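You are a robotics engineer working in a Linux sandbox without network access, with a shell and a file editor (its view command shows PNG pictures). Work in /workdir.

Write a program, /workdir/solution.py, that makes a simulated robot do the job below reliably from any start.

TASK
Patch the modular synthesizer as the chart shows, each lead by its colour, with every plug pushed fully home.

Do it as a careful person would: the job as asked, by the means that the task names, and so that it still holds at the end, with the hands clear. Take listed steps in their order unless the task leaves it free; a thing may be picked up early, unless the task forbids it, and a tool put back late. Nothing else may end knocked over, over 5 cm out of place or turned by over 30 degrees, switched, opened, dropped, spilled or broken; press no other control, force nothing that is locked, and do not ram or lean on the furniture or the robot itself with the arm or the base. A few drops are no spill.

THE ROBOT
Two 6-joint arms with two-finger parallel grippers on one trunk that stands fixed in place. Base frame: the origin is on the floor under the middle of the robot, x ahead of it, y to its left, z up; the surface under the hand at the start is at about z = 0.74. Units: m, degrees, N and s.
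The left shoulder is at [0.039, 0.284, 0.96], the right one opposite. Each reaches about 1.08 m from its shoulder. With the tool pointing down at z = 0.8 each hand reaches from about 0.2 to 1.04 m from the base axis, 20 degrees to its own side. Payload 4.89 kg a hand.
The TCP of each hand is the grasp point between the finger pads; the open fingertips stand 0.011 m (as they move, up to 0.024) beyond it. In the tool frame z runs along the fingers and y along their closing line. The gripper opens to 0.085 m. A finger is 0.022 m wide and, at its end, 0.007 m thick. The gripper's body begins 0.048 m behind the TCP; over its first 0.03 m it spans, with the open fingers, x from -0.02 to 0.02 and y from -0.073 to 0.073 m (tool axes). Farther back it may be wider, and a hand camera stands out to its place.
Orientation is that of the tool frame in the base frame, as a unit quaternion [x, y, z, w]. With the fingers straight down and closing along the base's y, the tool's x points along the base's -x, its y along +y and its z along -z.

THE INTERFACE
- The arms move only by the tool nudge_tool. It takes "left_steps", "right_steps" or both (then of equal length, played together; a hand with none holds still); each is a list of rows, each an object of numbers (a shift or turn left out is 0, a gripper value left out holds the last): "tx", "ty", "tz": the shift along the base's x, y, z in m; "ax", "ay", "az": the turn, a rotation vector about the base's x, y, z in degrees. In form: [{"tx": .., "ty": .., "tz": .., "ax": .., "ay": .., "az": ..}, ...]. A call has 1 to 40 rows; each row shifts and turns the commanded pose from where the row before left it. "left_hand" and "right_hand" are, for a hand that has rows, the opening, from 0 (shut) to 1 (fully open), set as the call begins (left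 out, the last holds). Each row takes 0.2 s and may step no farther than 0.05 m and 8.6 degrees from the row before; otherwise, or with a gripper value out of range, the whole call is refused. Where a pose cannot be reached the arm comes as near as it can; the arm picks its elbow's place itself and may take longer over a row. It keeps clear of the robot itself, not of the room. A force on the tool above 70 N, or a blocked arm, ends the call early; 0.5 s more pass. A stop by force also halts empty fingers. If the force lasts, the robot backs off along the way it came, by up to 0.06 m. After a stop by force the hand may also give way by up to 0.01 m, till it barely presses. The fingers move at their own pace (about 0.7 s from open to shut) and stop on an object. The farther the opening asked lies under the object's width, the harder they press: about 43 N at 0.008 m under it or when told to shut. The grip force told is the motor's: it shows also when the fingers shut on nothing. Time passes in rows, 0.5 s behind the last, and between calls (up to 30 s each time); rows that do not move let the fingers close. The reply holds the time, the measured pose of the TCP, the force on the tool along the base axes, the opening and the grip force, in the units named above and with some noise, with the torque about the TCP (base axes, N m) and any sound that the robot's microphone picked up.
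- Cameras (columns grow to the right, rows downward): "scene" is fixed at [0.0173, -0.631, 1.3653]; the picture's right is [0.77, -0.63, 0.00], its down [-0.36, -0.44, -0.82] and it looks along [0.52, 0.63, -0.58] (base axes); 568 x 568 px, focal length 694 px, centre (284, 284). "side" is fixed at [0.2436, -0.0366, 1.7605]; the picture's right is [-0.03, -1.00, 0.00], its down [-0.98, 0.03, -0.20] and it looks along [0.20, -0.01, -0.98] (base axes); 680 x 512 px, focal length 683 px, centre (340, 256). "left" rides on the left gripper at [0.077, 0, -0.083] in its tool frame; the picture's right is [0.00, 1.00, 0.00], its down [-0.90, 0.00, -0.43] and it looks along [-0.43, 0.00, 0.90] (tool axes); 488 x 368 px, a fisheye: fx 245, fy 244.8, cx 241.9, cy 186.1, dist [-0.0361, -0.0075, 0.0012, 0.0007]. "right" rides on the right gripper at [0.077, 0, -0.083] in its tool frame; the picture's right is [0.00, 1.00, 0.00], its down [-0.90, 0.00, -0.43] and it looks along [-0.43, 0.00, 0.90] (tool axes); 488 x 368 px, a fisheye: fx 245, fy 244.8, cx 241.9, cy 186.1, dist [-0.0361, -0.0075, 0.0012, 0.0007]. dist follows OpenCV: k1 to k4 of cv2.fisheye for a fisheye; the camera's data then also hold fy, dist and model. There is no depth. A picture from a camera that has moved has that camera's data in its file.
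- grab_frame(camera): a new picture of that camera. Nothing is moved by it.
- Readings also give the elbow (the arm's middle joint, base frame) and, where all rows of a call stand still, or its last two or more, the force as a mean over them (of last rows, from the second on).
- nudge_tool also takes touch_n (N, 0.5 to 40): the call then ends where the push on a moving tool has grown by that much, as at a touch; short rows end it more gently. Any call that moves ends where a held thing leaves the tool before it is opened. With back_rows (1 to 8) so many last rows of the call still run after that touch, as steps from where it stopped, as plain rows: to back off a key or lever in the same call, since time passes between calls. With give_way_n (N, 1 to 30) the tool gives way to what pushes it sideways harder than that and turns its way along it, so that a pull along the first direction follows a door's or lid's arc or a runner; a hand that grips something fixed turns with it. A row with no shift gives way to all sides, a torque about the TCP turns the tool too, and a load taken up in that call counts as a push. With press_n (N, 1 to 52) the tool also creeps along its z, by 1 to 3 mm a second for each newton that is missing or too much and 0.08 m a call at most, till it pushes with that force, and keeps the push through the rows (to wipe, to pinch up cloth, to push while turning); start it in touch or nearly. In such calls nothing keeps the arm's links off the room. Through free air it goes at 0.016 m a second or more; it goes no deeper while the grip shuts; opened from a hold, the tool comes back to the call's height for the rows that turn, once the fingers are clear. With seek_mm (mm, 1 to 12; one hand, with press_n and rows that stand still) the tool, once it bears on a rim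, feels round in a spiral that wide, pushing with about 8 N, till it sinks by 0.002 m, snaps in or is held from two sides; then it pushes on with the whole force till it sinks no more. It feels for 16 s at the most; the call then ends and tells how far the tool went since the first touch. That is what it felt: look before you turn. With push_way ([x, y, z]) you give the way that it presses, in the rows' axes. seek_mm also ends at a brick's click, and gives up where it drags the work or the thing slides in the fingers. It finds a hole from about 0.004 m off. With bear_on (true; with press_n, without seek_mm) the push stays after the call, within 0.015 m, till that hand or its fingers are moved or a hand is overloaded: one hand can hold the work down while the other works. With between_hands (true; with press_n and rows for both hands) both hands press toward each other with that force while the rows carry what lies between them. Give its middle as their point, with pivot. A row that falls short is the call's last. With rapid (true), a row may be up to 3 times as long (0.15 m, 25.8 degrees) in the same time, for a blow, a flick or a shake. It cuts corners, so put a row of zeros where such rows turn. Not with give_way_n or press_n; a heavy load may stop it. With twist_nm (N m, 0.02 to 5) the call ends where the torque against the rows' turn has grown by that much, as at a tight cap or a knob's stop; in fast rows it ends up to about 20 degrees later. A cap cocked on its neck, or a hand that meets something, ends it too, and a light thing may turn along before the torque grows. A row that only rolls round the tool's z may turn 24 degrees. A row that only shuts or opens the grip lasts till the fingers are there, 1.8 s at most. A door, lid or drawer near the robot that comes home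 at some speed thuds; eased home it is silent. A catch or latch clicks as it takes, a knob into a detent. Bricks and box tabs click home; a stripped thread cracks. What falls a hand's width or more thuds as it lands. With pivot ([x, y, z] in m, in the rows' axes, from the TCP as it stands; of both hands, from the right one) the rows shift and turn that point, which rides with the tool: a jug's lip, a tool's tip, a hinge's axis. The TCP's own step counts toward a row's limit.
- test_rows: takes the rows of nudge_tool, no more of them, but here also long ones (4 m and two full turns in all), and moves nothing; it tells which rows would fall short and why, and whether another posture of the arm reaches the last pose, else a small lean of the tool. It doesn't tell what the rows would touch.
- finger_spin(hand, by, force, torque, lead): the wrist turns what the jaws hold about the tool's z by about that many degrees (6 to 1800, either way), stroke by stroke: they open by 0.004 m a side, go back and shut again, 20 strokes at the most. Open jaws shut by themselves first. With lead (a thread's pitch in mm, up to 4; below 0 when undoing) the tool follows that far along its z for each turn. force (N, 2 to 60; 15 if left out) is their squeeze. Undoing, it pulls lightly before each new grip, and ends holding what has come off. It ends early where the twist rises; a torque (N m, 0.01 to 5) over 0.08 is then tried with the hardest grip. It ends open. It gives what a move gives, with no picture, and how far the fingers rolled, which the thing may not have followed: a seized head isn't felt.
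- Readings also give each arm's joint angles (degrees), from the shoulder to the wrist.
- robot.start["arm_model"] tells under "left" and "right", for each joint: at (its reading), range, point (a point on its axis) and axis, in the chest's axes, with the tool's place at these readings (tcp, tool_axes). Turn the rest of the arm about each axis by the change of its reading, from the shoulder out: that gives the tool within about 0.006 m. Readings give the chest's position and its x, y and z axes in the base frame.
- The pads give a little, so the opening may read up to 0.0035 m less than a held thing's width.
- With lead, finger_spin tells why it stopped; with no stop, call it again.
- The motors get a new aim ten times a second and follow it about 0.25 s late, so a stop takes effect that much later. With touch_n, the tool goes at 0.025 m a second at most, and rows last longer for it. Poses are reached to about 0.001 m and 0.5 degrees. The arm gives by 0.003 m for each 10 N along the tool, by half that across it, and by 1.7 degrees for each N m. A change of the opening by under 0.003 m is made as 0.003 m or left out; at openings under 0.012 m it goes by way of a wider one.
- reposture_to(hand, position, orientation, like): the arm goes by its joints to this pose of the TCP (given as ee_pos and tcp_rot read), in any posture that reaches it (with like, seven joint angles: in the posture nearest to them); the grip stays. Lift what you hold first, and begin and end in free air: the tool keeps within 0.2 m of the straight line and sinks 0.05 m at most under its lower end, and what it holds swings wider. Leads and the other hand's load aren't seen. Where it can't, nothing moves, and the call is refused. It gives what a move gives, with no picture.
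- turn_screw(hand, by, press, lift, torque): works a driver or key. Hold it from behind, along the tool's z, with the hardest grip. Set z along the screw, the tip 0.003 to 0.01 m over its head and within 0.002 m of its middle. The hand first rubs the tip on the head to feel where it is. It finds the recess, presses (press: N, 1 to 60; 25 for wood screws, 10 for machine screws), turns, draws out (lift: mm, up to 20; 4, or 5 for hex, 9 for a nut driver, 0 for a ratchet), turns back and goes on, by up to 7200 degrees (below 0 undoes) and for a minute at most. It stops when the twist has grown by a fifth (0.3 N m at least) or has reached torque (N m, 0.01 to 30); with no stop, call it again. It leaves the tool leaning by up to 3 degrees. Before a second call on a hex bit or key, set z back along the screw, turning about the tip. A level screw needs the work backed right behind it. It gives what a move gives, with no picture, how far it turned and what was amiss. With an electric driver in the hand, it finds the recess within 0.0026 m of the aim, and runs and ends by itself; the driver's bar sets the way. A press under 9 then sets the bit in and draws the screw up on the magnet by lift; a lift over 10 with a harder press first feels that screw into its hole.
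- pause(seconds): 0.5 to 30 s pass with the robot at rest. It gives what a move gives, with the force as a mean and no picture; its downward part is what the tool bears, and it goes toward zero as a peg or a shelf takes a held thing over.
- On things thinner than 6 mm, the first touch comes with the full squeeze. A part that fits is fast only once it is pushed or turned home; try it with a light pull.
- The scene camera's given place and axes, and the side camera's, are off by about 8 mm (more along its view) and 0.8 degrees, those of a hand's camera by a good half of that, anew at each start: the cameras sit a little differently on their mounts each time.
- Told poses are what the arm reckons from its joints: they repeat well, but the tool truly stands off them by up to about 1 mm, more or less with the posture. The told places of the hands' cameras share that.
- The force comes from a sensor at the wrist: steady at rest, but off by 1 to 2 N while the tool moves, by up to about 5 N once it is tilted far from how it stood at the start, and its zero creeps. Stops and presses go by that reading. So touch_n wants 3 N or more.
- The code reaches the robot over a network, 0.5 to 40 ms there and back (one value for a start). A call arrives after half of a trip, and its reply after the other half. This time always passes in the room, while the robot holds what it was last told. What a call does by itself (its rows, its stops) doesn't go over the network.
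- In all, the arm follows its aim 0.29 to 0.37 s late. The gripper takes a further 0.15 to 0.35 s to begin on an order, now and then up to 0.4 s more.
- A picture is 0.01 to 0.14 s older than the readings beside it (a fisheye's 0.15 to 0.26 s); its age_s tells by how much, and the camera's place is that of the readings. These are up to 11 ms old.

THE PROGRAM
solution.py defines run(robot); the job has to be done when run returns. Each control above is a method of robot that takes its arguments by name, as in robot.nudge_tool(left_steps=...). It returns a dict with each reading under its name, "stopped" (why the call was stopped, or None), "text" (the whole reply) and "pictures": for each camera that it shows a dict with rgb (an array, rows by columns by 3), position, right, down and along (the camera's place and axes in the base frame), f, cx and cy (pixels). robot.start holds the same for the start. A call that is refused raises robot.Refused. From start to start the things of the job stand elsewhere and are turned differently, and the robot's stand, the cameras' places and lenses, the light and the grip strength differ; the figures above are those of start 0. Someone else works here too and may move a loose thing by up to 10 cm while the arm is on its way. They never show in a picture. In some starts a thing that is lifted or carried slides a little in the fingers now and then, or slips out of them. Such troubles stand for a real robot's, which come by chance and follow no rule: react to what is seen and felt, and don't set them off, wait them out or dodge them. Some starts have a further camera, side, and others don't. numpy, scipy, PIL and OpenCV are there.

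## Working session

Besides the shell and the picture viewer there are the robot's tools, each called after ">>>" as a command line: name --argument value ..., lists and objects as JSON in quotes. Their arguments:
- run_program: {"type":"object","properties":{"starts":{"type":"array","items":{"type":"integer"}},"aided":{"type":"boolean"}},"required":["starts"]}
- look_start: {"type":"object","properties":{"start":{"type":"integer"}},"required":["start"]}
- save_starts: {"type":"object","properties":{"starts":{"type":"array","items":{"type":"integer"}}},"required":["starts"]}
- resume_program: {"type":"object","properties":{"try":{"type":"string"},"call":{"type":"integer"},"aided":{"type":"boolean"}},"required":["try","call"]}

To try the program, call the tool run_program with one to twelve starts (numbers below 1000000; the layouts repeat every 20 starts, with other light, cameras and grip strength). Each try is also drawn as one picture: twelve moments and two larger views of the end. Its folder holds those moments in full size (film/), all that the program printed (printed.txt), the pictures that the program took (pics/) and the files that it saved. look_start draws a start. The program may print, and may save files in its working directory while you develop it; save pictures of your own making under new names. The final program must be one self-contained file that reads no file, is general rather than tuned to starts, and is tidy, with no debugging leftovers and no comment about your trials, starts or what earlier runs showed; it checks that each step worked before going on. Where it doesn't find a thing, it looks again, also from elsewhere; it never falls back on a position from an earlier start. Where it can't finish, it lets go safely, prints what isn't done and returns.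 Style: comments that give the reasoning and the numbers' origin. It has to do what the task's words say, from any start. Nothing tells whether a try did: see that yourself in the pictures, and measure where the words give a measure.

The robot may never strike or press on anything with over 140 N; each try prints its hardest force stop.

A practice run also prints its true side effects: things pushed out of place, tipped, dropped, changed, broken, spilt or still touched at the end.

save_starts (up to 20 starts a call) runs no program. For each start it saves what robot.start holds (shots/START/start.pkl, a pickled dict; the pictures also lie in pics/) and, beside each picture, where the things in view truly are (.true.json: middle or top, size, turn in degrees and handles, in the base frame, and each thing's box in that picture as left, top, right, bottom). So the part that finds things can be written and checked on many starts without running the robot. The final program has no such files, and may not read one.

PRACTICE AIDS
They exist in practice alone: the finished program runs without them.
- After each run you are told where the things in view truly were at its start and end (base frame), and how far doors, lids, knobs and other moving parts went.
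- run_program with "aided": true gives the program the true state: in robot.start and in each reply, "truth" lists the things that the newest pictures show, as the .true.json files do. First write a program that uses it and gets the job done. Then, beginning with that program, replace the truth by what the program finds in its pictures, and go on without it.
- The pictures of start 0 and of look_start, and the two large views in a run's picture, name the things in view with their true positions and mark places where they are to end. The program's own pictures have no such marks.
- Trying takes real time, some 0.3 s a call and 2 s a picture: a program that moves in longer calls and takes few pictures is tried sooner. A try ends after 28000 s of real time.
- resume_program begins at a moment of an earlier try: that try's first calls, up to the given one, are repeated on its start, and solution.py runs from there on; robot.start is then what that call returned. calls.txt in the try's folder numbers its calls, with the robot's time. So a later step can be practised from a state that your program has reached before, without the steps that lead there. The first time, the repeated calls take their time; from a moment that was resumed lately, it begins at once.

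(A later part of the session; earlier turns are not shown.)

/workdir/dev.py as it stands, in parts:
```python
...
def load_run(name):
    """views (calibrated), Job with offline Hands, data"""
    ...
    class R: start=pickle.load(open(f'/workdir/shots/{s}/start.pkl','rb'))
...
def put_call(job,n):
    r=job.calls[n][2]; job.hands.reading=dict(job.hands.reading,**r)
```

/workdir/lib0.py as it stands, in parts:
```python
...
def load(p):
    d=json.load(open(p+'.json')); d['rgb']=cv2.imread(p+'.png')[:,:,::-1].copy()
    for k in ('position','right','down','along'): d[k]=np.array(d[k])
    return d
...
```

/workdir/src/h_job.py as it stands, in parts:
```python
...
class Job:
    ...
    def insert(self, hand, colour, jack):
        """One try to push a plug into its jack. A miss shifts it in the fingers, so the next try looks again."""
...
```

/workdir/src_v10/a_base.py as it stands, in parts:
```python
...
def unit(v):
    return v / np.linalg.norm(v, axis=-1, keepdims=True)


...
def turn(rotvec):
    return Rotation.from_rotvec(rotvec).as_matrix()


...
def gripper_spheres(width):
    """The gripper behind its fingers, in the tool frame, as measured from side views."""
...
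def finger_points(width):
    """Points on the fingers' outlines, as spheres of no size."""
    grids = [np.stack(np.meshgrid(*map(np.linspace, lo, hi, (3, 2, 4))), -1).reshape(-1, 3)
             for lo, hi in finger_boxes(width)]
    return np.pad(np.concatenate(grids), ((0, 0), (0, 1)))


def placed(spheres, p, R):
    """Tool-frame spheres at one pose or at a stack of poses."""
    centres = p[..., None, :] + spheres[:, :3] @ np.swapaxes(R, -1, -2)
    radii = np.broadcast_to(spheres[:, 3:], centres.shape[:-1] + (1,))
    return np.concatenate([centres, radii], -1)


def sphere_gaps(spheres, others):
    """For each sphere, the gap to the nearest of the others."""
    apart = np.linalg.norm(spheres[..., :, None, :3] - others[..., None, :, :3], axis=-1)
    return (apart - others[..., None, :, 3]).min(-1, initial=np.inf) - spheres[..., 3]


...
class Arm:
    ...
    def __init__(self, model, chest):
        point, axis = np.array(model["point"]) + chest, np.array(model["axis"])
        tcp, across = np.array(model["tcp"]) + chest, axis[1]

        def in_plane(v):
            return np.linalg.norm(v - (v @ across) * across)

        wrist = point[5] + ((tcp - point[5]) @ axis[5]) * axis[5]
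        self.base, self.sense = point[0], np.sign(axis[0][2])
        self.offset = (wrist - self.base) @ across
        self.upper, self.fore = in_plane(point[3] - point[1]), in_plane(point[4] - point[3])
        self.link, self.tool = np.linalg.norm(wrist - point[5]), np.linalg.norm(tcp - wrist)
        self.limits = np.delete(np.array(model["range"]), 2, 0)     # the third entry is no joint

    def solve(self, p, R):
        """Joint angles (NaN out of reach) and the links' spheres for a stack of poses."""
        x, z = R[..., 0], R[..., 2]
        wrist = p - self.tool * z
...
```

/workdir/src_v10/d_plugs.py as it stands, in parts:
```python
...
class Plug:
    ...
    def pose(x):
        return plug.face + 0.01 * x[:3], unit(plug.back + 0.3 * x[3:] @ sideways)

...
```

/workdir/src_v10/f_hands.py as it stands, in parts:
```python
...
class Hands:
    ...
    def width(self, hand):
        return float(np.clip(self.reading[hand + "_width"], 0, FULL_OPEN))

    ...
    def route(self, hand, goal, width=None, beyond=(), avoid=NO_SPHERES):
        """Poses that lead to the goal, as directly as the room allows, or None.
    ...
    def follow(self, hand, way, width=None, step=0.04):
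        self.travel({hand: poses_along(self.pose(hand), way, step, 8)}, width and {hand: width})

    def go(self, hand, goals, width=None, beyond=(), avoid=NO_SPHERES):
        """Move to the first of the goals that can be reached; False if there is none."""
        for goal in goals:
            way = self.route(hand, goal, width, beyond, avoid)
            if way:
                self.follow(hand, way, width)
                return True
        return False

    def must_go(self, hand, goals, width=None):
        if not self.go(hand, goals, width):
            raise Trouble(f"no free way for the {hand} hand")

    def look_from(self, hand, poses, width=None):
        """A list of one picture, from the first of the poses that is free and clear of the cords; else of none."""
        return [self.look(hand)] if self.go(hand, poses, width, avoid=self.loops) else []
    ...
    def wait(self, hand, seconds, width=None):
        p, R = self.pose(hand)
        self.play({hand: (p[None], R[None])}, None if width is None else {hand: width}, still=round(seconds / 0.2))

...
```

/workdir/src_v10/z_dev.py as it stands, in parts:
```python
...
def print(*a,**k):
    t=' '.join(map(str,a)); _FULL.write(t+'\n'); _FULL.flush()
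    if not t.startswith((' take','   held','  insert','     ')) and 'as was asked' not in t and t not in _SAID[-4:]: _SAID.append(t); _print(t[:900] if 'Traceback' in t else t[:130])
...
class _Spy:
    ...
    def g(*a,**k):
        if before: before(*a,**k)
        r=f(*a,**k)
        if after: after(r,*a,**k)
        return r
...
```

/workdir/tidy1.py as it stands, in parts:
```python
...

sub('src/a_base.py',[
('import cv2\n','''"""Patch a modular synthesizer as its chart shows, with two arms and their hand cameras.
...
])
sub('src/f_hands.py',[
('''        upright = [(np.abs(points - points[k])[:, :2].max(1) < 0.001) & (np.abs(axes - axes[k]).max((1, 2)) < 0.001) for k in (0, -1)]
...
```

```bash
cd /workdir; cat > t12.py <<'E'
from dev import *
vs,job=load_run('047_start5019'); H=job.hands
print(job.calls[704][2]['text'][:600]); print()
for n in (705,707): print([l for l in job.calls[n][2]['text'].split('\n') if not l.startswith('right')]); print()
rows=pickle.load(open('v/rows.pkl','rb'))
for r in rows:
    if (r[3]<0.021 or r[5]>138 or r[6]<20) and '5019' not in r[0]: print(r[0],r[1],r[2],'gap %.3f'%r[3],r[4].round(),'tilt %.0f..%.0f'%(r[6],r[5]),'w %.3f'%r[9])
E
python3 t12.py; grep -n "" runs/047_start5019/printed.txt | tail -30
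```

```text
every row is in reach

['t: 1055.2', 'left_ee_pos: [0.4011, 0.0708, 0.9472]', 'left_tcp_rot: [-0.273, 0.704, 0.125, 0.644]', 'left_contact_force: [129.8, -38.5, -96.4]', 'left_moment: [-1.82, -9.07, 3.07]', 'left_width: 0.0504', 'left_finger_force: 0.0', 'left_joint angles: [58.6, 27.2, 0.0, 125.3, 147.7, 172.2, 105.3]', 'left_elbow: [0.156, 0.2499, 1.3379]', "left joints allow a turn about the tool's z of: [160.0, -80.0]", 'chest position: [0.0044, -0.0012, 0.9598]', 'chest axes: [[1.0, 0.0001, -0.0047], [-0.0001, 1.0, 0.0014], [0.0047, -0.0014, 1.0]]', 'stops so far: 1, the hardest at 481 N', 'stopped in row 6 (left hand): the force on the tool passed its limit at 481 N (the readings are from after the stop); the commanded pose is now the measured one']

['t: 1056.1', 'left_ee_pos: [0.3253, 0.1013, 0.8708]', 'left_tcp_rot: [-0.226, 0.72, 0.088, 0.65]', 'left_contact_force: [95.1, -15.0, -114.4]', 'left_moment: [-2.18, -10.45, -0.69]', 'left_width: 0.0465', 'left_finger_force: 0.0', 'left_joint angles: [65.1, 37.6, 0.0, 136.4, 172.6, 172.0, 101.2]', 'left_elbow: [0.1631, 0.182, 1.2971]', "left joints allow a turn about the tool's z of: [160.0, -80.0]", 'chest position: [0.001, -0.0014, 0.9601]', 'chest axes: [[1.0, 0.0001, -0.0012], [-0.0001, 1.0, 0.0015], [0.0012, -0.0015, 1.0]]', 'stops so far: 2, the hardest at 481 N', 'stopped in row 2 (left hand): the force on the tool passed its limit at 201 N (the readings are from after the stop); the commanded pose is now the measured one']

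044_start2031 163 left gap 0.202 [  -3.   16.  121.   77.   20. -110.] tilt 16..20 w 0.045
044_start2031 164 left gap 0.205 [   2.   16.  119.   84.   16. -101.] tilt 16..16 w 0.045
044_start2031 166 left gap 0.127 [  5.  10. 138. 192.  81.  -9.] tilt 17..81 w 0.012
044_start2031 733 right gap 0.020 [ 67.  -3. 126. 158. 143.  50.] tilt 52..143 w 0.045
044_start2031 734 right gap 0.020 [ 67.   0. 129. 163. 143.  50.] tilt 143..143 w 0.045
044_start2031 737 right gap 0.020 [ 67.   0. 129. 163. 143.  50.] tilt 61..143 w 0.045
044_start2031 771 left gap 0.202 [  -2.   16.  118.   72.   22. -111.] tilt 18..22 w 0.045
044_start2031 772 left gap 0.204 [   2.   16.  116.   76.   18. -104.] tilt 18..18 w 0.045
044_start2031 774 left gap 0.129 [  1.   4. 146. 193.  78. -12.] tilt 19..78 w 0.012
044_start2073 486 left gap 0.011 [ 49.  23. 124. 121. 128. -52.] tilt 84..128 w 0.030
044_start2073 488 left gap 0.011 [ 49.  23. 124. 122. 128. -52.] tilt 128..128 w 0.030
044_start2073 489 left gap 0.011 [ 49.  29. 125. 128. 128. -52.] tilt 128..128 w 0.030
044_start2073 491 left gap 0.011 [ 49.  26. 124. 125. 128. -52.] tilt 128..128 w 0.012
044_start2073 492 left gap 0.011 [ 49.  23. 124. 121. 128. -52.] tilt 128..128 w 0.012
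044_start2073 493 left gap 0.011 [ 49.  21. 123. 118. 128. -52.] tilt 128..128 w 0.012
044_start2073 494 left gap 0.011 [ 49.  18. 123. 115. 128. -52.] tilt 128..128 w 0.012
044_start2073 495 left gap 0.011 [ 49.  16. 122. 112. 128. -52.] tilt 128..128 w 0.012
044_start2073 496 left gap 0.011 [ 49.  14. 121. 108. 128. -52.] tilt 128..128 w 0.012
044_start2073 497 left gap 0.011 [ 49.  11. 120. 105. 128. -52.] tilt 128..128 w 0.012
044_start2073 498 left gap 0.011 [ 49.  10. 118. 102. 128. -52.] tilt 128..128 w 0.012
044_start2073 499 left gap 0.011 [ 49.   8. 117.  99. 128. -52.] tilt 128..128 w 0.012
044_start2073 500 left gap 0.011 [ 49.   6. 115.  96. 128. -52.] tilt 128..128 w 0.012
044_start2073 501 left gap 0.011 [ 49.   5. 114.  92. 128. -52.] tilt 128..128 w 0.012
044_start2073 502 left gap 0.011 [ 49.   3. 112.  89. 128. -52.] tilt 128..128 w 0.012
044_start2073 503 left gap 0.011 [ 49.   2. 110.  86. 128. -52.] tilt 128..128 w 0.012
044_start2073 504 left gap 0.011 [ 49.   1. 108.  83. 128. -52.] tilt 128..128 w 0.012
044_start2073 505 left gap 0.011 [ 49.   0. 106.  80. 128. -52.] tilt 128..128 w 0.012
044_start2073 506 left gap 0.011 [ 49.  -0. 103.  77. 128. -52.] tilt 128..128 w 0.012
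044_start2073 507 left gap 0.011 [ 49.  -1. 101.  74. 128. -52.] tilt 128..128 w 0.012
044_start2073 508 left gap 0.011 [ 49.  -1.  98.  71. 128. -52.] tilt 128..128 w 0.012
044_start2073 509 left gap 0.011 [ 49.  -1.  96.  69. 128. -52.] tilt 128..128 w 0.012
044_start2073 510 left gap 0.011 [ 49.  -2.  93.  66. 128. -52.] tilt 128..128 w 0.012
044_start2073 514 left gap 0.018 [ 47.  -3.  92.  69. 124. -52.] tilt 76..124 w 0.012
044_start2115 493 left gap 0.011 [ 30.  18. 101. 102. 131. -63.] tilt 87..133 w 0.030
044_start2115 495 left gap 0.014 [ 31.  32. 112. 131. 133. -70.] tilt 133..133 w 0.030
044_start2115 496 left gap 0.014 [ 31.  37. 112. 136. 133. -70.] tilt 133..133 w 0.030
044_start2115 498 left gap 0.014 [ 31.  35. 112. 133. 133. -70.] tilt 133..133 w 0.012
044_start2115 499 left gap 0.014 [ 31.  32. 112. 131. 133. -70.] tilt 133..133 w 0.012
044_start2115 500 left gap 0.014 [ 31.  30. 112. 128. 133. -70.] tilt 133..133 w 0.012
044_start2115 501 left gap 0.014 [ 31.  28. 111. 125. 133. -70.] tilt 133..133 w 0.012
044_start2115 502 left gap 0.014 [ 31.  26. 110. 123. 133. -70.] tilt 133..133 w 0.012
044_start2115 503 left gap 0.014 [ 31.  24. 110. 120. 133. -70.] tilt 133..133 w 0.012
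044_start2115 504 left gap 0.014 [ 31.  22. 109. 117. 133. -70.] tilt 133..133 w 0.012
044_start2115 505 left gap 0.014 [ 31.  20. 108. 114. 133. -70.] tilt 133..133 w 0.012
044_start2115 506 left gap 0.014 [ 31.  19. 106. 111. 133. -70.] tilt 133..133 w 0.012
044_start2115 507 left gap 0.014 [ 31.  17. 105. 109. 133. -70.] tilt 133..133 w 0.012
044_start2115 508 left gap 0.014 [ 31.  16. 104. 106. 133. -70.] tilt 133..133 w 0.012
044_start2115 509 left gap 0.014 [ 31.  14. 102. 103. 133. -70.] tilt 133..133 w 0.012
044_start2115 510 left gap 0.014 [ 31.  13. 100. 100. 133. -70.] tilt 133..133 w 0.012
044_start2115 511 left gap 0.014 [ 31.  12.  99.  97. 133. -70.] tilt 133..133 w 0.012
044_start2115 512 left gap 0.014 [ 31.  11.  97.  94. 133. -70.] tilt 133..133 w 0.012
044_start2115 513 left gap 0.014 [ 31.  11.  95.  91. 133. -70.] tilt 133..133 w 0.012
044_start2115 514 left gap 0.014 [ 31.  10.  92.  89. 133. -70.] tilt 133..133 w 0.012
044_start2115 515 left gap 0.014 [ 31.   9.  90.  86. 133. -70.] tilt 133..133 w 0.012
044_start2115 516 left gap 0.014 [ 31.   9.  88.  83. 133. -70.] tilt 133..133 w 0.012
044_start2115 517 left gap 0.014 [ 31.   9.  85.  80. 133. -70.] tilt 133..133 w 0.012
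044_start2115 521 left gap 0.020 [ 31.   8.  84.  81. 127. -68.] tilt 72..127 w 0.012
044_start2136 488 left gap 0.009 [ 52.  13. 107. 100. 131. -61.] tilt 83..131 w 0.030
044_start2136 490 left gap 0.009 [ 52.  30. 115. 125. 131. -61.] tilt 131..131 w 0.030
044_start2136 491 left gap 0.009 [ 52.  34. 115. 129. 131. -61.] tilt 131..131 w 0.030
044_start2136 493 left gap 0.009 [ 52.  32. 115. 127. 131. -61.] tilt 131..131 w 0.012
044_start2136 494 left gap 0.009 [ 52.  30. 115. 124. 131. -61.] tilt 131..131 w 0.012
044_start2136 495 left gap 0.009 [ 52.  27. 114. 121. 131. -61.] tilt 131..131 w 0.012
044_start2136 496 left gap 0.009 [ 52.  25. 114. 118. 131. -61.] tilt 131..131 w 0.012
044_start2136 497 left gap 0.009 [ 52.  23. 113. 116. 131. -61.] tilt 131..131 w 0.012
044_start2136 498 left gap 0.009 [ 52.  21. 112. 113. 131. -61.] tilt 131..131 w 0.012
044_start2136 499 left gap 0.009 [ 52.  19. 111. 110. 131. -61.] tilt 131..131 w 0.012
044_start2136 500 left gap 0.009 [ 52.  17. 110. 107. 131. -61.] tilt 131..131 w 0.012
044_start2136 501 left gap 0.009 [ 52.  15. 109. 104. 131. -61.] tilt 131..131 w 0.012
044_start2136 502 left gap 0.009 [ 52.  14. 107. 101. 131. -61.] tilt 131..131 w 0.012
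044_start2136 503 left gap 0.009 [ 52.  13. 106.  98. 131. -61.] tilt 131..131 w 0.012
044_start2136 504 left gap 0.009 [ 52.  11. 104.  95. 131. -61.] tilt 131..131 w 0.012
044_start2136 505 left gap 0.009 [ 52.  10. 102.  92. 131. -61.] tilt 131..131 w 0.012
044_start2136 506 left gap 0.009 [ 52.   9. 100.  89. 131. -61.] tilt 131..131 w 0.012
044_start2136 507 left gap 0.009 [ 52.   8.  98.  86. 131. -61.] tilt 131..131 w 0.012
044_start2136 508 left gap 0.009 [ 52.   8.  96.  84. 131. -61.] tilt 131..131 w 0.012
044_start2136 509 left gap 0.009 [ 52.   7.  94.  81. 131. -61.] tilt 131..131 w 0.012
044_start2136 510 left gap 0.009 [ 52.   7.  91.  78. 131. -61.] tilt 131..131 w 0.012
044_start2136 511 left gap 0.009 [ 52.   6.  89.  75. 131. -61.] tilt 131..131 w 0.012
044_start2136 512 left gap 0.009 [ 52.   6.  86.  72. 131. -61.] tilt 131..131 w 0.012
044_start2136 516 left gap 0.017 [ 50.   5.  86.  75. 127. -60.] tilt 75..127 w 0.012
045_start3000 303 right gap 0.117 [ 40. -32. 142. 157.  94.   3.] tilt 16..94 w 0.045
045_start3000 304 right gap 0.200 [ -10.    4.  145.   94.   15. -119.] tilt 10..15 w 0.045
045_start3000 306 right gap 0.206 [ -3.   4. 145. 118.  10. -95.] tilt 9..10 w 0.045
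045_start3000 307 right gap 0.210 [  2.  13. 145. 159.   9. -61.] tilt 9..9 w 0.045
045_start3000 309 right gap 0.136 [  4.   6. 142. 189.  70. -22.] tilt 13..70 w 0.012
045_start3063 306 right gap 0.111 [ -9. -24. 114.  91.  90.  -9.] tilt 19..94 w 0.045
045_start3063 307 right gap 0.200 [ -14.   -4.  152.  101.   16. -120.] tilt 12..16 w 0.045
045_start3063 309 right gap 0.206 [ -6.  -0. 152. 128.  12. -96.] tilt 12..12 w 0.045
045_start3063 310 right gap 0.207 [ -6.   0. 153. 133.  12. -92.] tilt 11..12 w 0.045
045_start3063 311 right gap 0.207 [  1.  13. 151. 178.  11. -58.] tilt 11..11 w 0.045
045_start3063 313 right gap 0.116 [ 26.   2. 147. 194.  95.   5.] tilt 16..95 w 0.012
045_start3126 281 right gap 0.015 [ 51.  19.  64.  84. 126. -55.] tilt 68..131 w 0.012
045_start3126 540 right gap 0.016 [ 71.  -1. 129. 157. 145.  56.] tilt 52..145 w 0.045
045_start3126 541 right gap 0.017 [ 71.  -1. 129. 157. 145.  56.] tilt 145..145 w 0.045
045_start3126 544 right gap 0.027 [ 66.  -8. 132. 154. 139.  52.] tilt 83..139 w 0.045
045_start3126 636 left gap 0.111 [ -9. -24. 114.  91.  90.  -9.] tilt 15..90 w 0.044
045_start3126 637 left gap 0.192 [ -11.   -2.  145.  123.   15. -149.] tilt 14..15 w 0.044
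045_start3126 639 left gap 0.198 [  -4.    2.  148.  154.   14. -123.] tilt 14..14 w 0.044
045_start3126 640 left gap 0.199 [  -3.    3.  148.  159.   14. -120.] tilt 14..16 w 0.044
045_start3126 641 left gap 0.206 [  3.   9. 147. 187.  16. -97.] tilt 16..16 w 0.044
045_start3126 643 left gap 0.140 [  2.   8. 140. 187.  66. -26.] tilt 18..66 w 0.012
045_start3126 729 left gap 0.009 [ 43.  13. 108. 101. 131. -62.] tilt 85..131 w 0.030
045_start3126 731 left gap 0.009 [ 43.  31. 116. 128. 132. -62.] tilt 132..132 w 0.030
045_start3126 732 left gap 0.009 [ 43.  34. 116. 131. 132. -62.] tilt 132..132 w 0.030
045_start3126 734 left gap 0.009 [ 43.  32. 116. 129. 132. -62.] tilt 132..132 w 0.012
045_start3126 735 left gap 0.009 [ 43.  29. 116. 126. 132. -62.] tilt 132..132 w 0.012
045_start3126 736 left gap 0.009 [ 43.  27. 115. 123. 132. -62.] tilt 132..132 w 0.012
045_start3126 737 left gap 0.009 [ 43.  25. 115. 120. 132. -62.] tilt 132..132 w 0.012
045_start3126 738 left gap 0.009 [ 43.  23. 114. 117. 132. -62.] tilt 132..132 w 0.012
045_start3126 739 left gap 0.009 [ 43.  21. 113. 114. 132. -62.] tilt 132..132 w 0.012
045_start3126 740 left gap 0.009 [ 43.  19. 112. 111. 132. -62.] tilt 132..132 w 0.012
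045_start3126 741 left gap 0.009 [ 43.  17. 111. 108. 132. -62.] tilt 132..132 w 0.012
045_start3126 742 left gap 0.009 [ 43.  15. 110. 105. 132. -62.] tilt 132..132 w 0.012
045_start3126 743 left gap 0.009 [ 43.  14. 108. 103. 132. -62.] tilt 132..132 w 0.012
045_start3126 744 left gap 0.009 [ 43.  12. 107. 100. 132. -62.] tilt 132..132 w 0.012
045_start3126 745 left gap 0.009 [ 43.  11. 105.  97. 132. -62.] tilt 132..132 w 0.012
045_start3126 746 left gap 0.009 [ 43.  10. 103.  94. 132. -62.] tilt 132..132 w 0.012
045_start3126 747 left gap 0.009 [ 43.   9. 101.  91. 132. -62.] tilt 132..132 w 0.012
045_start3126 748 left gap 0.009 [ 43.   8.  99.  88. 132. -62.] tilt 132..132 w 0.012
045_start3126 749 left gap 0.009 [ 43.   7.  97.  85. 132. -62.] tilt 132..132 w 0.012
045_start3126 750 left gap 0.009 [ 43.   7.  95.  82. 132. -62.] tilt 132..132 w 0.012
045_start3126 751 left gap 0.009 [ 43.   6.  92.  79. 132. -62.] tilt 132..132 w 0.012
045_start3126 752 left gap 0.009 [ 43.   6.  90.  76. 132. -62.] tilt 132..132 w 0.012
045_start3126 753 left gap 0.009 [ 43.   6.  87.  74. 132. -62.] tilt 132..132 w 0.012
045_start3126 757 left gap 0.016 [ 42.   4.  87.  76. 127. -61.] tilt 74..127 w 0.012
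046_start4013 621 left gap 0.011 [ 49.   9. 118. 101. 128. -52.] tilt 85..128 w 0.030
046_start4013 623 left gap 0.010 [ 49.  23. 124. 121. 128. -52.] tilt 128..128 w 0.030
046_start4013 624 left gap 0.010 [ 49.  29. 124. 127. 128. -52.] tilt 128..128 w 0.030
046_start4013 626 left gap 0.010 [ 49.  26. 124. 124. 128. -52.] tilt 128..128 w 0.012
046_start4013 627 left gap 0.010 [ 49.  24. 124. 121. 128. -52.] tilt 128..128 w 0.012
046_start4013 628 left gap 0.010 [ 49.  21. 123. 118. 128. -52.] tilt 128..128 w 0.012
046_start4013 629 left gap 0.010 [ 49.  18. 122. 115. 128. -52.] tilt 128..128 w 0.012
046_start4013 630 left gap 0.010 [ 49.  16. 122. 112. 128. -52.] tilt 128..128 w 0.012
046_start4013 631 left gap 0.010 [ 49.  14. 121. 108. 128. -52.] tilt 128..128 w 0.012
046_start4013 632 left gap 0.010 [ 49.  12. 119. 105. 128. -52.] tilt 128..128 w 0.012
046_start4013 633 left gap 0.010 [ 49.  10. 118. 102. 128. -52.] tilt 128..128 w 0.012
046_start4013 634 left gap 0.010 [ 49.   8. 117.  99. 128. -52.] tilt 128..128 w 0.012
046_start4013 635 left gap 0.010 [ 49.   6. 115.  95. 128. -52.] tilt 128..128 w 0.012
046_start4013 636 left gap 0.010 [ 49.   5. 113.  92. 128. -52.] tilt 128..128 w 0.012
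046_start4013 637 left gap 0.010 [ 49.   4. 112.  89. 128. -52.] tilt 128..128 w 0.012
046_start4013 638 left gap 0.010 [ 49.   2. 110.  86. 128. -52.] tilt 128..128 w 0.012
046_start4013 639 left gap 0.010 [ 49.   2. 108.  83. 128. -52.] tilt 128..128 w 0.012
046_start4013 640 left gap 0.010 [ 49.   1. 105.  80. 128. -52.] tilt 128..128 w 0.012
046_start4013 641 left gap 0.010 [ 49.  -0. 103.  77. 128. -52.] tilt 128..128 w 0.012
046_start4013 642 left gap 0.010 [ 49.  -1. 101.  74. 128. -52.] tilt 128..128 w 0.012
046_start4013 643 left gap 0.010 [ 49.  -1.  98.  71. 128. -52.] tilt 128..128 w 0.012
046_start4013 644 left gap 0.010 [ 49.  -1.  96.  68. 128. -52.] tilt 128..128 w 0.012
046_start4013 645 left gap 0.010 [ 49.  -1.  93.  65. 128. -52.] tilt 128..128 w 0.012
046_start4013 649 left gap 0.018 [ 47.  -3.  92.  69. 124. -51.] tilt 76..124 w 0.012
046_start4015 520 left gap 0.011 [ 30.  18. 102. 103. 131. -63.] tilt 88..133 w 0.030
046_start4015 522 left gap 0.015 [ 31.  32. 112. 131. 133. -71.] tilt 133..133 w 0.030
046_start4015 523 left gap 0.015 [ 31.  37. 112. 137. 133. -71.] tilt 133..133 w 0.030
046_start4015 525 left gap 0.015 [ 31.  35. 112. 134. 133. -71.] tilt 133..133 w 0.012
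046_start4015 526 left gap 0.015 [ 31.  32. 112. 132. 133. -71.] tilt 133..133 w 0.012
046_start4015 527 left gap 0.015 [ 31.  30. 112. 129. 133. -71.] tilt 133..133 w 0.012
046_start4015 528 left gap 0.015 [ 31.  28. 111. 126. 133. -71.] tilt 133..133 w 0.012
046_start4015 529 left gap 0.015 [ 31.  26. 111. 123. 133. -71.] tilt 133..133 w 0.012
046_start4015 530 left gap 0.015 [ 31.  24. 110. 121. 133. -71.] tilt 133..133 w 0.012
046_start4015 531 left gap 0.015 [ 31.  22. 109. 118. 133. -71.] tilt 133..133 w 0.012
046_start4015 532 left gap 0.015 [ 31.  20. 108. 115. 133. -71.] tilt 133..133 w 0.012
046_start4015 533 left gap 0.015 [ 31.  18. 107. 112. 133. -71.] tilt 133..133 w 0.012
046_start4015 534 left gap 0.015 [ 31.  17. 105. 109. 133. -71.] tilt 133..133 w 0.012
046_start4015 535 left gap 0.015 [ 31.  15. 104. 106. 133. -71.] tilt 133..133 w 0.012
046_start4015 536 left gap 0.015 [ 31.  14. 102. 104. 133. -71.] tilt 133..133 w 0.012
046_start4015 537 left gap 0.015 [ 31.  13. 101. 101. 133. -71.] tilt 133..133 w 0.012
046_start4015 538 left gap 0.015 [ 31.  12.  99.  98. 133. -71.] tilt 133..133 w 0.012
046_start4015 539 left gap 0.015 [ 31.  11.  97.  95. 133. -71.] tilt 133..133 w 0.012
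046_start4015 540 left gap 0.015 [ 31.  10.  95.  92. 133. -71.] tilt 133..133 w 0.012
046_start4015 541 left gap 0.015 [ 31.  10.  93.  89. 133. -71.] tilt 133..133 w 0.012
046_start4015 542 left gap 0.015 [ 31.   9.  90.  86. 133. -71.] tilt 133..133 w 0.012
046_start4015 543 left gap 0.015 [ 31.   9.  88.  84. 133. -71.] tilt 133..133 w 0.012
046_start4015 544 left gap 0.015 [ 31.   9.  85.  81. 133. -71.] tilt 133..133 w 0.012
046_start4015 732 right gap 0.021 [ 66.  -8. 119. 147. 142.  49.] tilt 53..142 w 0.045
046_start4015 733 right gap 0.022 [ 66.   1. 129. 165. 142.  48.] tilt 142..142 w 0.045
046_start4015 736 right gap 0.021 [ 66.   1. 129. 164. 142.  48.] tilt 32..142 w 0.045
046_start4018 164 left gap 0.200 [  -9.    5.  136.   75.   25. -116.] tilt 20..25 w 0.045
046_start4018 166 left gap 0.203 [  -2.    5.  134.   80.   19. -107.] tilt 15..19 w 0.045
046_start4018 167 left gap 0.206 [  3.   6. 132.  91.  15. -95.] tilt 15..15 w 0.045
046_start4018 169 left gap 0.125 [ 18.   1. 149. 195.  83.  -8.] tilt 16..83 w 0.012
046_start4018 1025 left gap 0.203 [  -3.    8.  132.   81.   20. -108.] tilt 16..20 w 0.044
046_start4018 1026 left gap 0.206 [  2.   8. 130.  89.  16. -98.] tilt 16..16 w 0.044
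046_start4018 1028 left gap 0.095 [ 29.  -2. 151. 189. 111.  23.] tilt 16..111 w 0.012
046_start4024 368 left gap 0.120 [ 34. -29. 140. 160.  90.  -0.] tilt 17..90 w 0.045
046_start4024 369 left gap 0.194 [  -8.   14.  133.   92.   18. -138.] tilt 14..18 w 0.045
046_start4024 371 left gap 0.199 [  -2.   11.  133.  106.   14. -122.] tilt 11..14 w 0.045
046_start4024 372 left gap 0.204 [   3.   12.  134.  127.   11. -102.] tilt 11..11 w 0.045
046_start4024 374 left gap 0.111 [ 33.  21. 122. 186. 102.  12.] tilt 13..102 w 0.012
046_start4024 903 left gap 0.181 [ -4. -27. 139. 130.  39. -71.] tilt 11..39 w 0.045
046_start4024 904 left gap 0.191 [  -5.   18.  132.  115.   10. -153.] tilt 8..10 w 0.045
046_start4024 906 left gap 0.197 [  -0.   19.  136.  146.    8. -127.] tilt 8..8 w 0.045
046_start4024 907 left gap 0.198 [   0.   20.  136.  151.    8. -123.] tilt 8..9 w 0.045
046_start4024 908 left gap 0.205 [  5.  26. 135. 186.   9. -92.] tilt 9..9 w 0.045
046_start4024 910 left gap 0.135 [  3.  -7. 155. 190.  71. -20.] tilt 12..71 w 0.012
047_start5001 196 left gap 0.197 [ -10.    6.  136.   82.   23. -125.] tilt 18..23 w 0.045
047_start5001 198 left gap 0.202 [  -3.    4.  135.   91.   18. -113.] tilt 14..18 w 0.045
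047_start5001 199 left gap 0.206 [  3.   5. 135. 106.  14. -98.] tilt 14..14 w 0.045
047_start5001 201 left gap 0.114 [ 24.   5. 145. 194.  97.   7.] tilt 15..97 w 0.012
047_start5001 933 right gap 0.028 [ 63.  35. 107. 180. 143.  47.] tilt 119..143 w 0.012
047_start5001 936 right gap 0.028 [ 63.  37. 108. 182. 143.  46.] tilt 143..143 w 0.012
047_start5001 939 right gap 0.032 [ 62.  42. 108. 184. 141.  48.] tilt 141..141 w 0.012
047_start5001 940 right gap 0.032 [ 62.  45. 107. 187. 141.  48.] tilt 141..141 w 0.012
047_start5001 941 right gap 0.032 [ 62.  46. 107. 188. 141.  48.] tilt 141..141 w 0.012
047_start5001 942 right gap 0.032 [ 62.  47. 107. 188. 141.  48.] tilt 141..141 w 0.012
047_start5001 943 right gap 0.032 [ 62.  47. 107. 188. 141.  49.] tilt 141..141 w 0.012
047_start5001 944 right gap 0.032 [ 62.  47. 107. 189. 141.  49.] tilt 141..141 w 0.012
047_start5001 945 right gap 0.032 [ 62.  47. 107. 189. 141.  49.] tilt 141..141 w 0.012
047_start5001 946 right gap 0.031 [ 62.  48. 107. 189. 141.  48.] tilt 141..141 w 0.012
047_start5001 947 right gap 0.031 [ 62.  48. 107. 189. 141.  49.] tilt 141..141 w 0.012
047_start5001 948 right gap 0.031 [ 62.  48. 107. 189. 141.  49.] tilt 141..141 w 0.012
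047_start5001 949 right gap 0.031 [ 62.  48. 107. 190. 141.  49.] tilt 141..141 w 0.012
047_start5001 950 right gap 0.031 [ 62.  48. 107. 190. 141.  48.] tilt 141..141 w 0.012
047_start5001 951 right gap 0.031 [ 62.  49. 107. 190. 141.  49.] tilt 141..141 w 0.012
047_start5001 952 right gap 0.031 [ 62.  48. 107. 190. 141.  48.] tilt 141..141 w 0.012
047_start5001 953 right gap 0.031 [ 62.  48. 107. 190. 141.  49.] tilt 141..141 w 0.012
047_start5001 954 right gap 0.028 [ 62.  48. 107. 190. 141.  48.] tilt 141..141 w 0.029
047_start5001 955 right gap 0.023 [ 67.  42. 110. 182. 143.  55.] tilt 141..143 w 0.029
047_start5001 957 right gap 0.023 [ 68.  33. 110. 171. 144.  58.] tilt 143..144 w 0.029
047_start5001 958 right gap 0.023 [ 68.  33. 110. 171. 144.  58.] tilt 144..144 w 0.029
047_start5008 514 right gap 0.206 [ -3.   5. 139. 133.  18. -71.] tilt 18..20 w 0.045
047_start5008 516 right gap 0.200 [  3.  11. 136. 154.  17. -51.] tilt 17..17 w 0.045
047_start5008 517 right gap 0.200 [  3.  11. 136. 154.  17. -51.] tilt 17..17 w 0.045
1:PLAN {'yellow': 'lead', 'orange': 'synth', 'blue': 'synth2', 'red': 'steep', 'green': 'steep'}
2:   FAULT steep red
3:red lead: lost sight of the synthesizer
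4:   [call 241 ['heard: pop']]
5:   FAULT synth2 blue
6:   MOVED v87 [ 95.1  32.1 -12. ]
7:   FAULT steep green
8:   [call 705 stopped: row 6 (left hand): the force on the tool passed its limit at 481 N (the readings are from after the stop)]
9:orange lead: the left hand fell short (stopped in row 6 (left hand): the force on the tool passed its limit at 481 N (the readings
10:   [call 707 stopped: row 2 (left hand): the force on the tool passed its limit at 201 N (the readings are from after the stop)]
11:orange lead: the left hand fell short (stopped in row 2 (left hand): the force on the tool passed its limit at 201 N (the readings
12:   [call 709 stopped: row 2 (left hand): the force on the tool passed its limit at 197 N (the readings are from after the stop)]
13:orange lead: the left hand fell short (stopped in row 2 (left hand): the force on the tool passed its limit at 197 N (the readings
14:   [call 711 stopped: row 3 (left hand): the force on the tool passed its limit at 157 N (the readings are from after the stop)]
15:orange lead: the left hand fell short (stopped in row 3 (left hand): the force on the tool passed its limit at 157 N (the readings
16:   FAULT synth orange
17:   MOVED v141 [13.1 81.7 -1.6]
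18:   FAULT lead yellow
19:yellow lead: the yellow plug has moved
20:   CAUGHT c932 [0.44 0.21 0.79] [ 1.9 -0.9 -1.3]
21:   ASIDE [0.   0.15 0.09] [ 1.22  0.88 -0.92]
22:   MOVED v178 [-12.1   5.1   5.7]
23:Done: every lead is patched as the chart shows, and every plug is home.
24:synth moved [-12.   5.   6.]
25:plug z 0.803 0.803
26:seated 10 pecks 14 takes 13
27:calls 1102 cpu 207
```

```bash
cd /workdir; cp solution.py v/sol_047.py; cat > solution.py <<'E'
import numpy as np
def run(robot):
    def say(tag,r): print(tag,r['left_ee_pos'],np.round(r['left_joint angles']),r['left_contact_force'],r['left_width'],(r['stopped'] or '')[:70],[l[:90] for l in r['text'].split('\n') if 'reach' in l or 'heard' in l])
    say('start',robot.start)
    robot.grab_frame(camera='scene')
    for k in range(5):
        say('up shut',robot.nudge_tool(left_steps=[{'tz':0.01}]*4+[{'tx':0}]*2,touch_n=10))
    robot.grab_frame(camera='scene')
    for k in range(4):
        r=robot.nudge_tool(left_steps=[{'tz':-0.01}]*4+[{'tx':0}]*2,touch_n=10)
    say('down',r)
    for w in (0.3,0.5,0.7,0.85,1.0):
        say('open',robot.nudge_tool(left_steps=[{'tx':0}]*5,left_hand=w))
        print('   ',robot.test_rows(left_steps=[{'tz':0.04}]*3)['text'][:200])
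    robot.grab_frame(camera='scene')
    for k in range(4):
        say('up open',robot.nudge_tool(left_steps=[{'tz':0.01}]*2+[{'tx':0}]*2,touch_n=10))
    robot.grab_frame(camera='scene')
E
```

```text
(no output)
```

>>> resume_program --try "047_start5019" --call 703

```text
start 5019: the program ran to its end; ended at 1090 s after 27 calls; force stops 2, the hardest at 240 N; side effects: ms case is still touched; ms green lead is still touched; pressed on the robot itself with the arm or base; picture: runs/048_start5019/film.png
truly, at the start (base frame, m): yellow lead middle [0.544, 0.183, 0.743]; yellow plug middle [0.463, 0.244, 0.746], turned -116.0 degrees; yellow plug middle [0.445, 0.208, 0.746], turned -115.0 degrees; green lead middle [0.347, -0.274, 0.743]; green plug middle [0.255, -0.23, 0.746], turned -104.0 degrees; green plug middle [0.245, -0.269, 0.746], turned -104.0 degrees; red lead middle [0.351, 0.367, 0.743]; red plug middle [0.253, 0.332, 0.746], turned -51.0 degrees; red plug middle [0.279, 0.301, 0.746], turned -51.0 degrees; blue lead middle [0.451, -0.222, 0.743]; blue plug middle [0.355, -0.186, 0.746], turned -99.0 degrees; blue plug middle [0.349, -0.225, 0.746], turned -99.0 degrees; orange lead middle [0.328, 0.048, 0.743]; orange plug middle [0.349, 0.148, 0.746], turned 179.0 degrees; orange plug middle [0.309, 0.148, 0.746], turned 179.0 degrees; polish bottle middle [0.545, 0.425, 0.795], turned -75.0 degrees
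truly, at the end (base frame, m): yellow lead middle [0.545, 0.183, 0.743]; yellow plug middle [0.463, 0.244, 0.746], turned -116.0 degrees; yellow plug middle [0.446, 0.208, 0.746], turned -116.0 degrees; green lead middle [0.487, 0.071, 0.866]; green plug middle [0.425, 0.019, 0.803], turned -72.0 degrees; green plug middle [0.472, 0.128, 0.803], turned -167.0 degrees; red lead middle [0.507, 0.006, 0.869]; red plug middle [0.463, -0.039, 0.803], turned -41.0 degrees; red plug middle [0.469, 0.073, 0.803], turned -107.0 degrees; blue lead middle [0.492, -0.04, 0.887]; blue plug middle [0.46, -0.095, 0.803], turned -82.0 degrees; blue plug middle [0.466, 0.016, 0.803], turned 127.0 degrees; orange lead middle [0.328, 0.048, 0.743]; orange plug middle [0.349, 0.148, 0.746], turned 179.0 degrees; orange plug middle [0.309, 0.148, 0.746], turned 179.0 degrees; modular synthesizer middle [0.471, 0.016, 0.772], turned -93.0 degrees
827] [ 64.  26.   0. 134. 165. 154.  83.] [0.6, 3.3, -2.0] 0.0  []
up shut [0.3263, 0.0678, 0.9224] [ 64.  19.   0. 133. 158. 154.  84.] [0.4, 2.6, -2.2] 0.0  []
up shut [0.3263, 0.0676, 0.9624] [ 64.  13.   0. 131. 150. 154.  84.] [0.7, 3.1, -2.0] 0.0  []
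up shut [0.3261, 0.0678, 1.0017] [ 64.   8.   0. 129. 142. 154.  84.] [0.4, 3.3, -2.3] 0.0  []
up shut [0.3267, 0.0678, 1.0424] [ 64.   3.   0. 127. 135. 154.  83.] [0.5, 3.1, -1.9] 0.0  []
up shut [0.3265, 0.0681, 1.082] [ 64.  -1.   0. 123. 128. 154.  83.] [0.3, 3.5, -2.0] 0.0  []
down [0.3267, 0.0679, 0.9223] [ 64.  19.   0. 133. 158. 154.  83.] [0.0, 3.5, -1.3] 0.0  []
open [0.3267, 0.0678, 0.9223] [ 64.  19.   0. 133. 158. 154.  83.] [0.4, 3.2, -1.4] 0.0259  []
    every row is in reach
open [0.3267, 0.0678, 0.9223] [ 64.  19.   0. 133. 158. 154.  83.] [0.2, 3.3, -1.2] 0.0427  []
    every row is in reach
open [0.3277, 0.0675, 0.9195] [ 64.  20.   0. 133. 159. 155.  84.] [4.7, -0.1, -14.8] 0.0592  []
    left hand would fall short: row 1, 2, 3 (row 1: the arm would meet the robot's body; short by 0.019 m and 0.0 degrees; no clear posture reaches the last pose from here; it does with the tool turned by
open [0.3907, 0.019, 0.8426] [ 62.  51.   0. 118. 186. 172. 110.] [86.8, -61.4, 48.6] 0.0605 stopped in row 1 (left hand): the force on the tool passed its limit a []
    every row is in reach
open [0.4058, 0.0401, 0.8117] [ 60.  51.   0. 118. 171. 172. 128.] [-11.4, 3.6, 0.4] 0.0651 stopped in row 1 (left hand): the force on the tool passed its limit a []
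    left hand would fall short: row 1, 2, 3 (row 1: joint 5 at its end (1 is at the shoulder); short by 0.04 m and 0.0 degrees; no clear posture reaches the last pose from here; it does with the tool turn
up open [0.4036, 0.0342, 0.821] [ 60.  51.   0. 118. 178. 172. 123.] [-3.1, 5.7, 0.0] 0.0612  ['left hand out of reach, approached as far as the arm can: row 1 (row 1: joint 5 at its end']
up open [0.4035, 0.034, 0.8209] [ 60.  51.   0. 118. 178. 172. 123.] [-2.6, 5.7, 0.0] 0.0612  ['left hand out of reach, approached as far as the arm can: row 1 (row 1: joint 5 at its end']
up open [0.4035, 0.0339, 0.8208] [ 60.  51.   0. 118. 178. 172. 123.] [-2.9, 5.3, 0.1] 0.0612  ['left hand out of reach, approached as far as the arm can: row 1 (row 1: joint 5 at its end']
up open [0.4035, 0.0339, 0.8208] [ 60.  51.   0. 118. 178. 172. 123.] [-2.7, 5.2, -0.1] 0.0612  ['left hand out of reach, approached as far as the arm can: row 1 (row 1: joint 5 at its end']
```

```bash
cd /workdir; cat > t12.py <<'E'
from dev import *
vs,job=load_run('047_start5019'); H=job.hands
put_call(job,703); p,R=H.pose('left'); A=H.arms['left']
def gaps(p,R,w):
    j,l=A.solve(p[None],R[None]); g=np.r_[placed(gripper_spheres(w),p,R),placed(finger_points(w),p,R)]
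    return j[0],sphere_gaps(g,l[0,6:14])
for w in (0,0.026,0.043,0.059,0.085): j,g=gaps(p,R,w); print(w,j.round(),g.min().round(4),g.argmin())
j,l=A.solve(p[None],R[None]); wrist=p-A.tool*R[:,2]; link=unit(l[0,-3,:3]-l[0,-6,:3])
for d in (0,5,10,15,20,25):
    out=[]
    for sgn in (1,-1):
        R1=turn(sgn*np.radians(d)*link)@R
        res=[gaps(wrist+A.tool*R1[:,2],R1@turn([0,0,np.radians(r)]),0.085) for r in range(0,360,5)]
        if res[0][0][4]<=155.1:
            G=np.array([r[1] for r in res]); cam=G[:,11].min(); G[:,11]=9
            print('tilt %.0f'%res[0][0][4],'fingers %.4f #%d'%(G.min(),G.min(0).argmin()),'camera %.4f'%cam)
E
python3 t12.py
```

```text
0 [ 64.  26. 134. 165. 155.  84.] 0.0181 16
0.026 [ 64.  26. 134. 165. 155.  84.] 0.0128 16
0.043 [ 64.  26. 134. 165. 155.  84.] 0.0095 16
0.059 [ 64.  26. 134. 165. 155.  84.] 0.0064 16
0.085 [ 64.  26. 134. 165. 155.  84.] 0.0016 16
tilt 155 fingers -0.0082 #16 camera -0.0374
tilt 155 fingers -0.0082 #16 camera -0.0374
tilt 150 fingers -0.0017 #10 camera -0.0296
tilt 145 fingers 0.0052 #10 camera -0.0213
tilt 140 fingers 0.0128 #10 camera -0.0123
tilt 135 fingers 0.0209 #10 camera -0.0026
tilt 130 fingers 0.0292 #10 camera 0.0072
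```

```bash
cd /workdir; sed -n 1,12p tidy1.py; cat > ed1.py <<'E'
def sub(path,pairs):
    s=open(path).read()
    for a,b in pairs:
        assert s.count(a)==1,(path,a,s.count(a)); s=s.replace(a,b)
    open(path,'w').write(s)
E
python3 - <<'E'
import sys; sys.path.insert(0,'/workdir')
from ed1 import sub
sub('src/a_base.py',[("""        self.limits = np.delete(np.array(model["range"]), 2, 0)     # the third entry is no joint
""","""        self.limits = np.delete(np.array(model["range"]), 2, 0)     # the third entry is no joint
        # At a tilt of 0 the wrist flips over. From 150 degrees on, fingers that open meet the
        # forearm, which the robot's own check does not foresee.
        self.limits[4] = 5, 145
""")])
sub('src/f_hands.py',[("""        \"\"\"Move to the first of the goals that can be reached; False if there is none.\"\"\"
        for goal in goals:
            way = self.route(hand, goal, width, beyond, avoid)
            if way:
                self.follow(hand, way, width)
                return True
        return False
""","""        \"\"\"Move to the first of the goals that can be reached; False if there is none.

        Fingers close on the way but open only at its end, since it may begin in a tight place.
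        \"\"\"
        for goal in goals:
            way = self.route(hand, goal, width, beyond, avoid)
            if way:
                opens = width and width > self.width(hand) + 0.003
                self.follow(hand, way, None if opens else width)
                if opens:
                    self.wait(hand, 1.4, width)
                return True
        return False
""")])
E
grep -n "hands.go(\|must_go(\|look_from(\|\.follow(.*width" src/*.py | cut -c1-170
```

```text
def sub(p,pairs):
    s=open(p).read()
    for a,b in pairs:
        assert s.count(a)==1,(p,s.count(a),a)
        s=s.replace(a,b)
    open(p,'w').write(s)

sub('src/a_base.py',[
('import cv2\n','''"""Patch a modular synthesizer as its chart shows, with two arms and their hand cameras.

The cameras are first calibrated on the panel's jacks, the chart is read, and the things on the
table are carved out as obstacles. Then, lead by lead: one hand lifts a plug, the other takes the
src/f_hands.py:188:                self.follow(hand, way, None if opens else width)
src/f_hands.py:194:    def must_go(self, hand, goals, width=None):
src/f_hands.py:198:    def look_from(self, hand, poses, width=None):
src/h_job.py:48:        self.hands.must_go(hand, [(np.array([x, y * SIDE[hand], 1.10]), aim(0, 0))
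src/h_job.py:61:                self.hands.must_go(hand, [(np.array([x, y * SIDE[hand], z + up]) + shift, aim(-SIDE[hand] * yaw, lean))
src/h_job.py:97:            views += self.hands.look_from(hand, poses)
src/h_job.py:143:            if hands.go(hand, [(p - stand_off * way_in, R)], width, [(p, R)], avoid):
src/h_job.py:181:                close += hands.look_from(near, [viewpoint(guess.middle, yaw + 20 * (attempt % 3), lean + more, distance)
src/h_job.py:273:        self.hands.must_go(hand, [self.hang_pose(hand)])
src/h_job.py:297:            if not hands.go(hand, poses, WIDE, avoid=chain(top, top - 0.25 * UP, 0.08, 9)):
src/h_job.py:341:            if hands.go(hand, [(high[k], axes[best[k]])], beyond=way):
src/h_job.py:357:                hands.go(hand, [(np.append(spot[:2], TABLE_Z + z), axes)
src/h_job.py:368:            if free and hands.go(hand, [(p - 0.09 * R[:, 2], R)], NARROW, [(p, R)]):
src/h_job.py:432:            if hands.go(hand, [stances[0][hand]]) and hands.go(other, [stances[0][other]]):
src/h_job.py:552:                views += hands.look_from(hand, poses)
```

```bash
cd /workdir; sed -i 's/self.wait(hand, 1.4, width)/self.wait(hand, 1.0, width)/' src/f_hands.py; ./build.sh dev; cat x3.py >> solution.py
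```

```text
1993 solution.py
```

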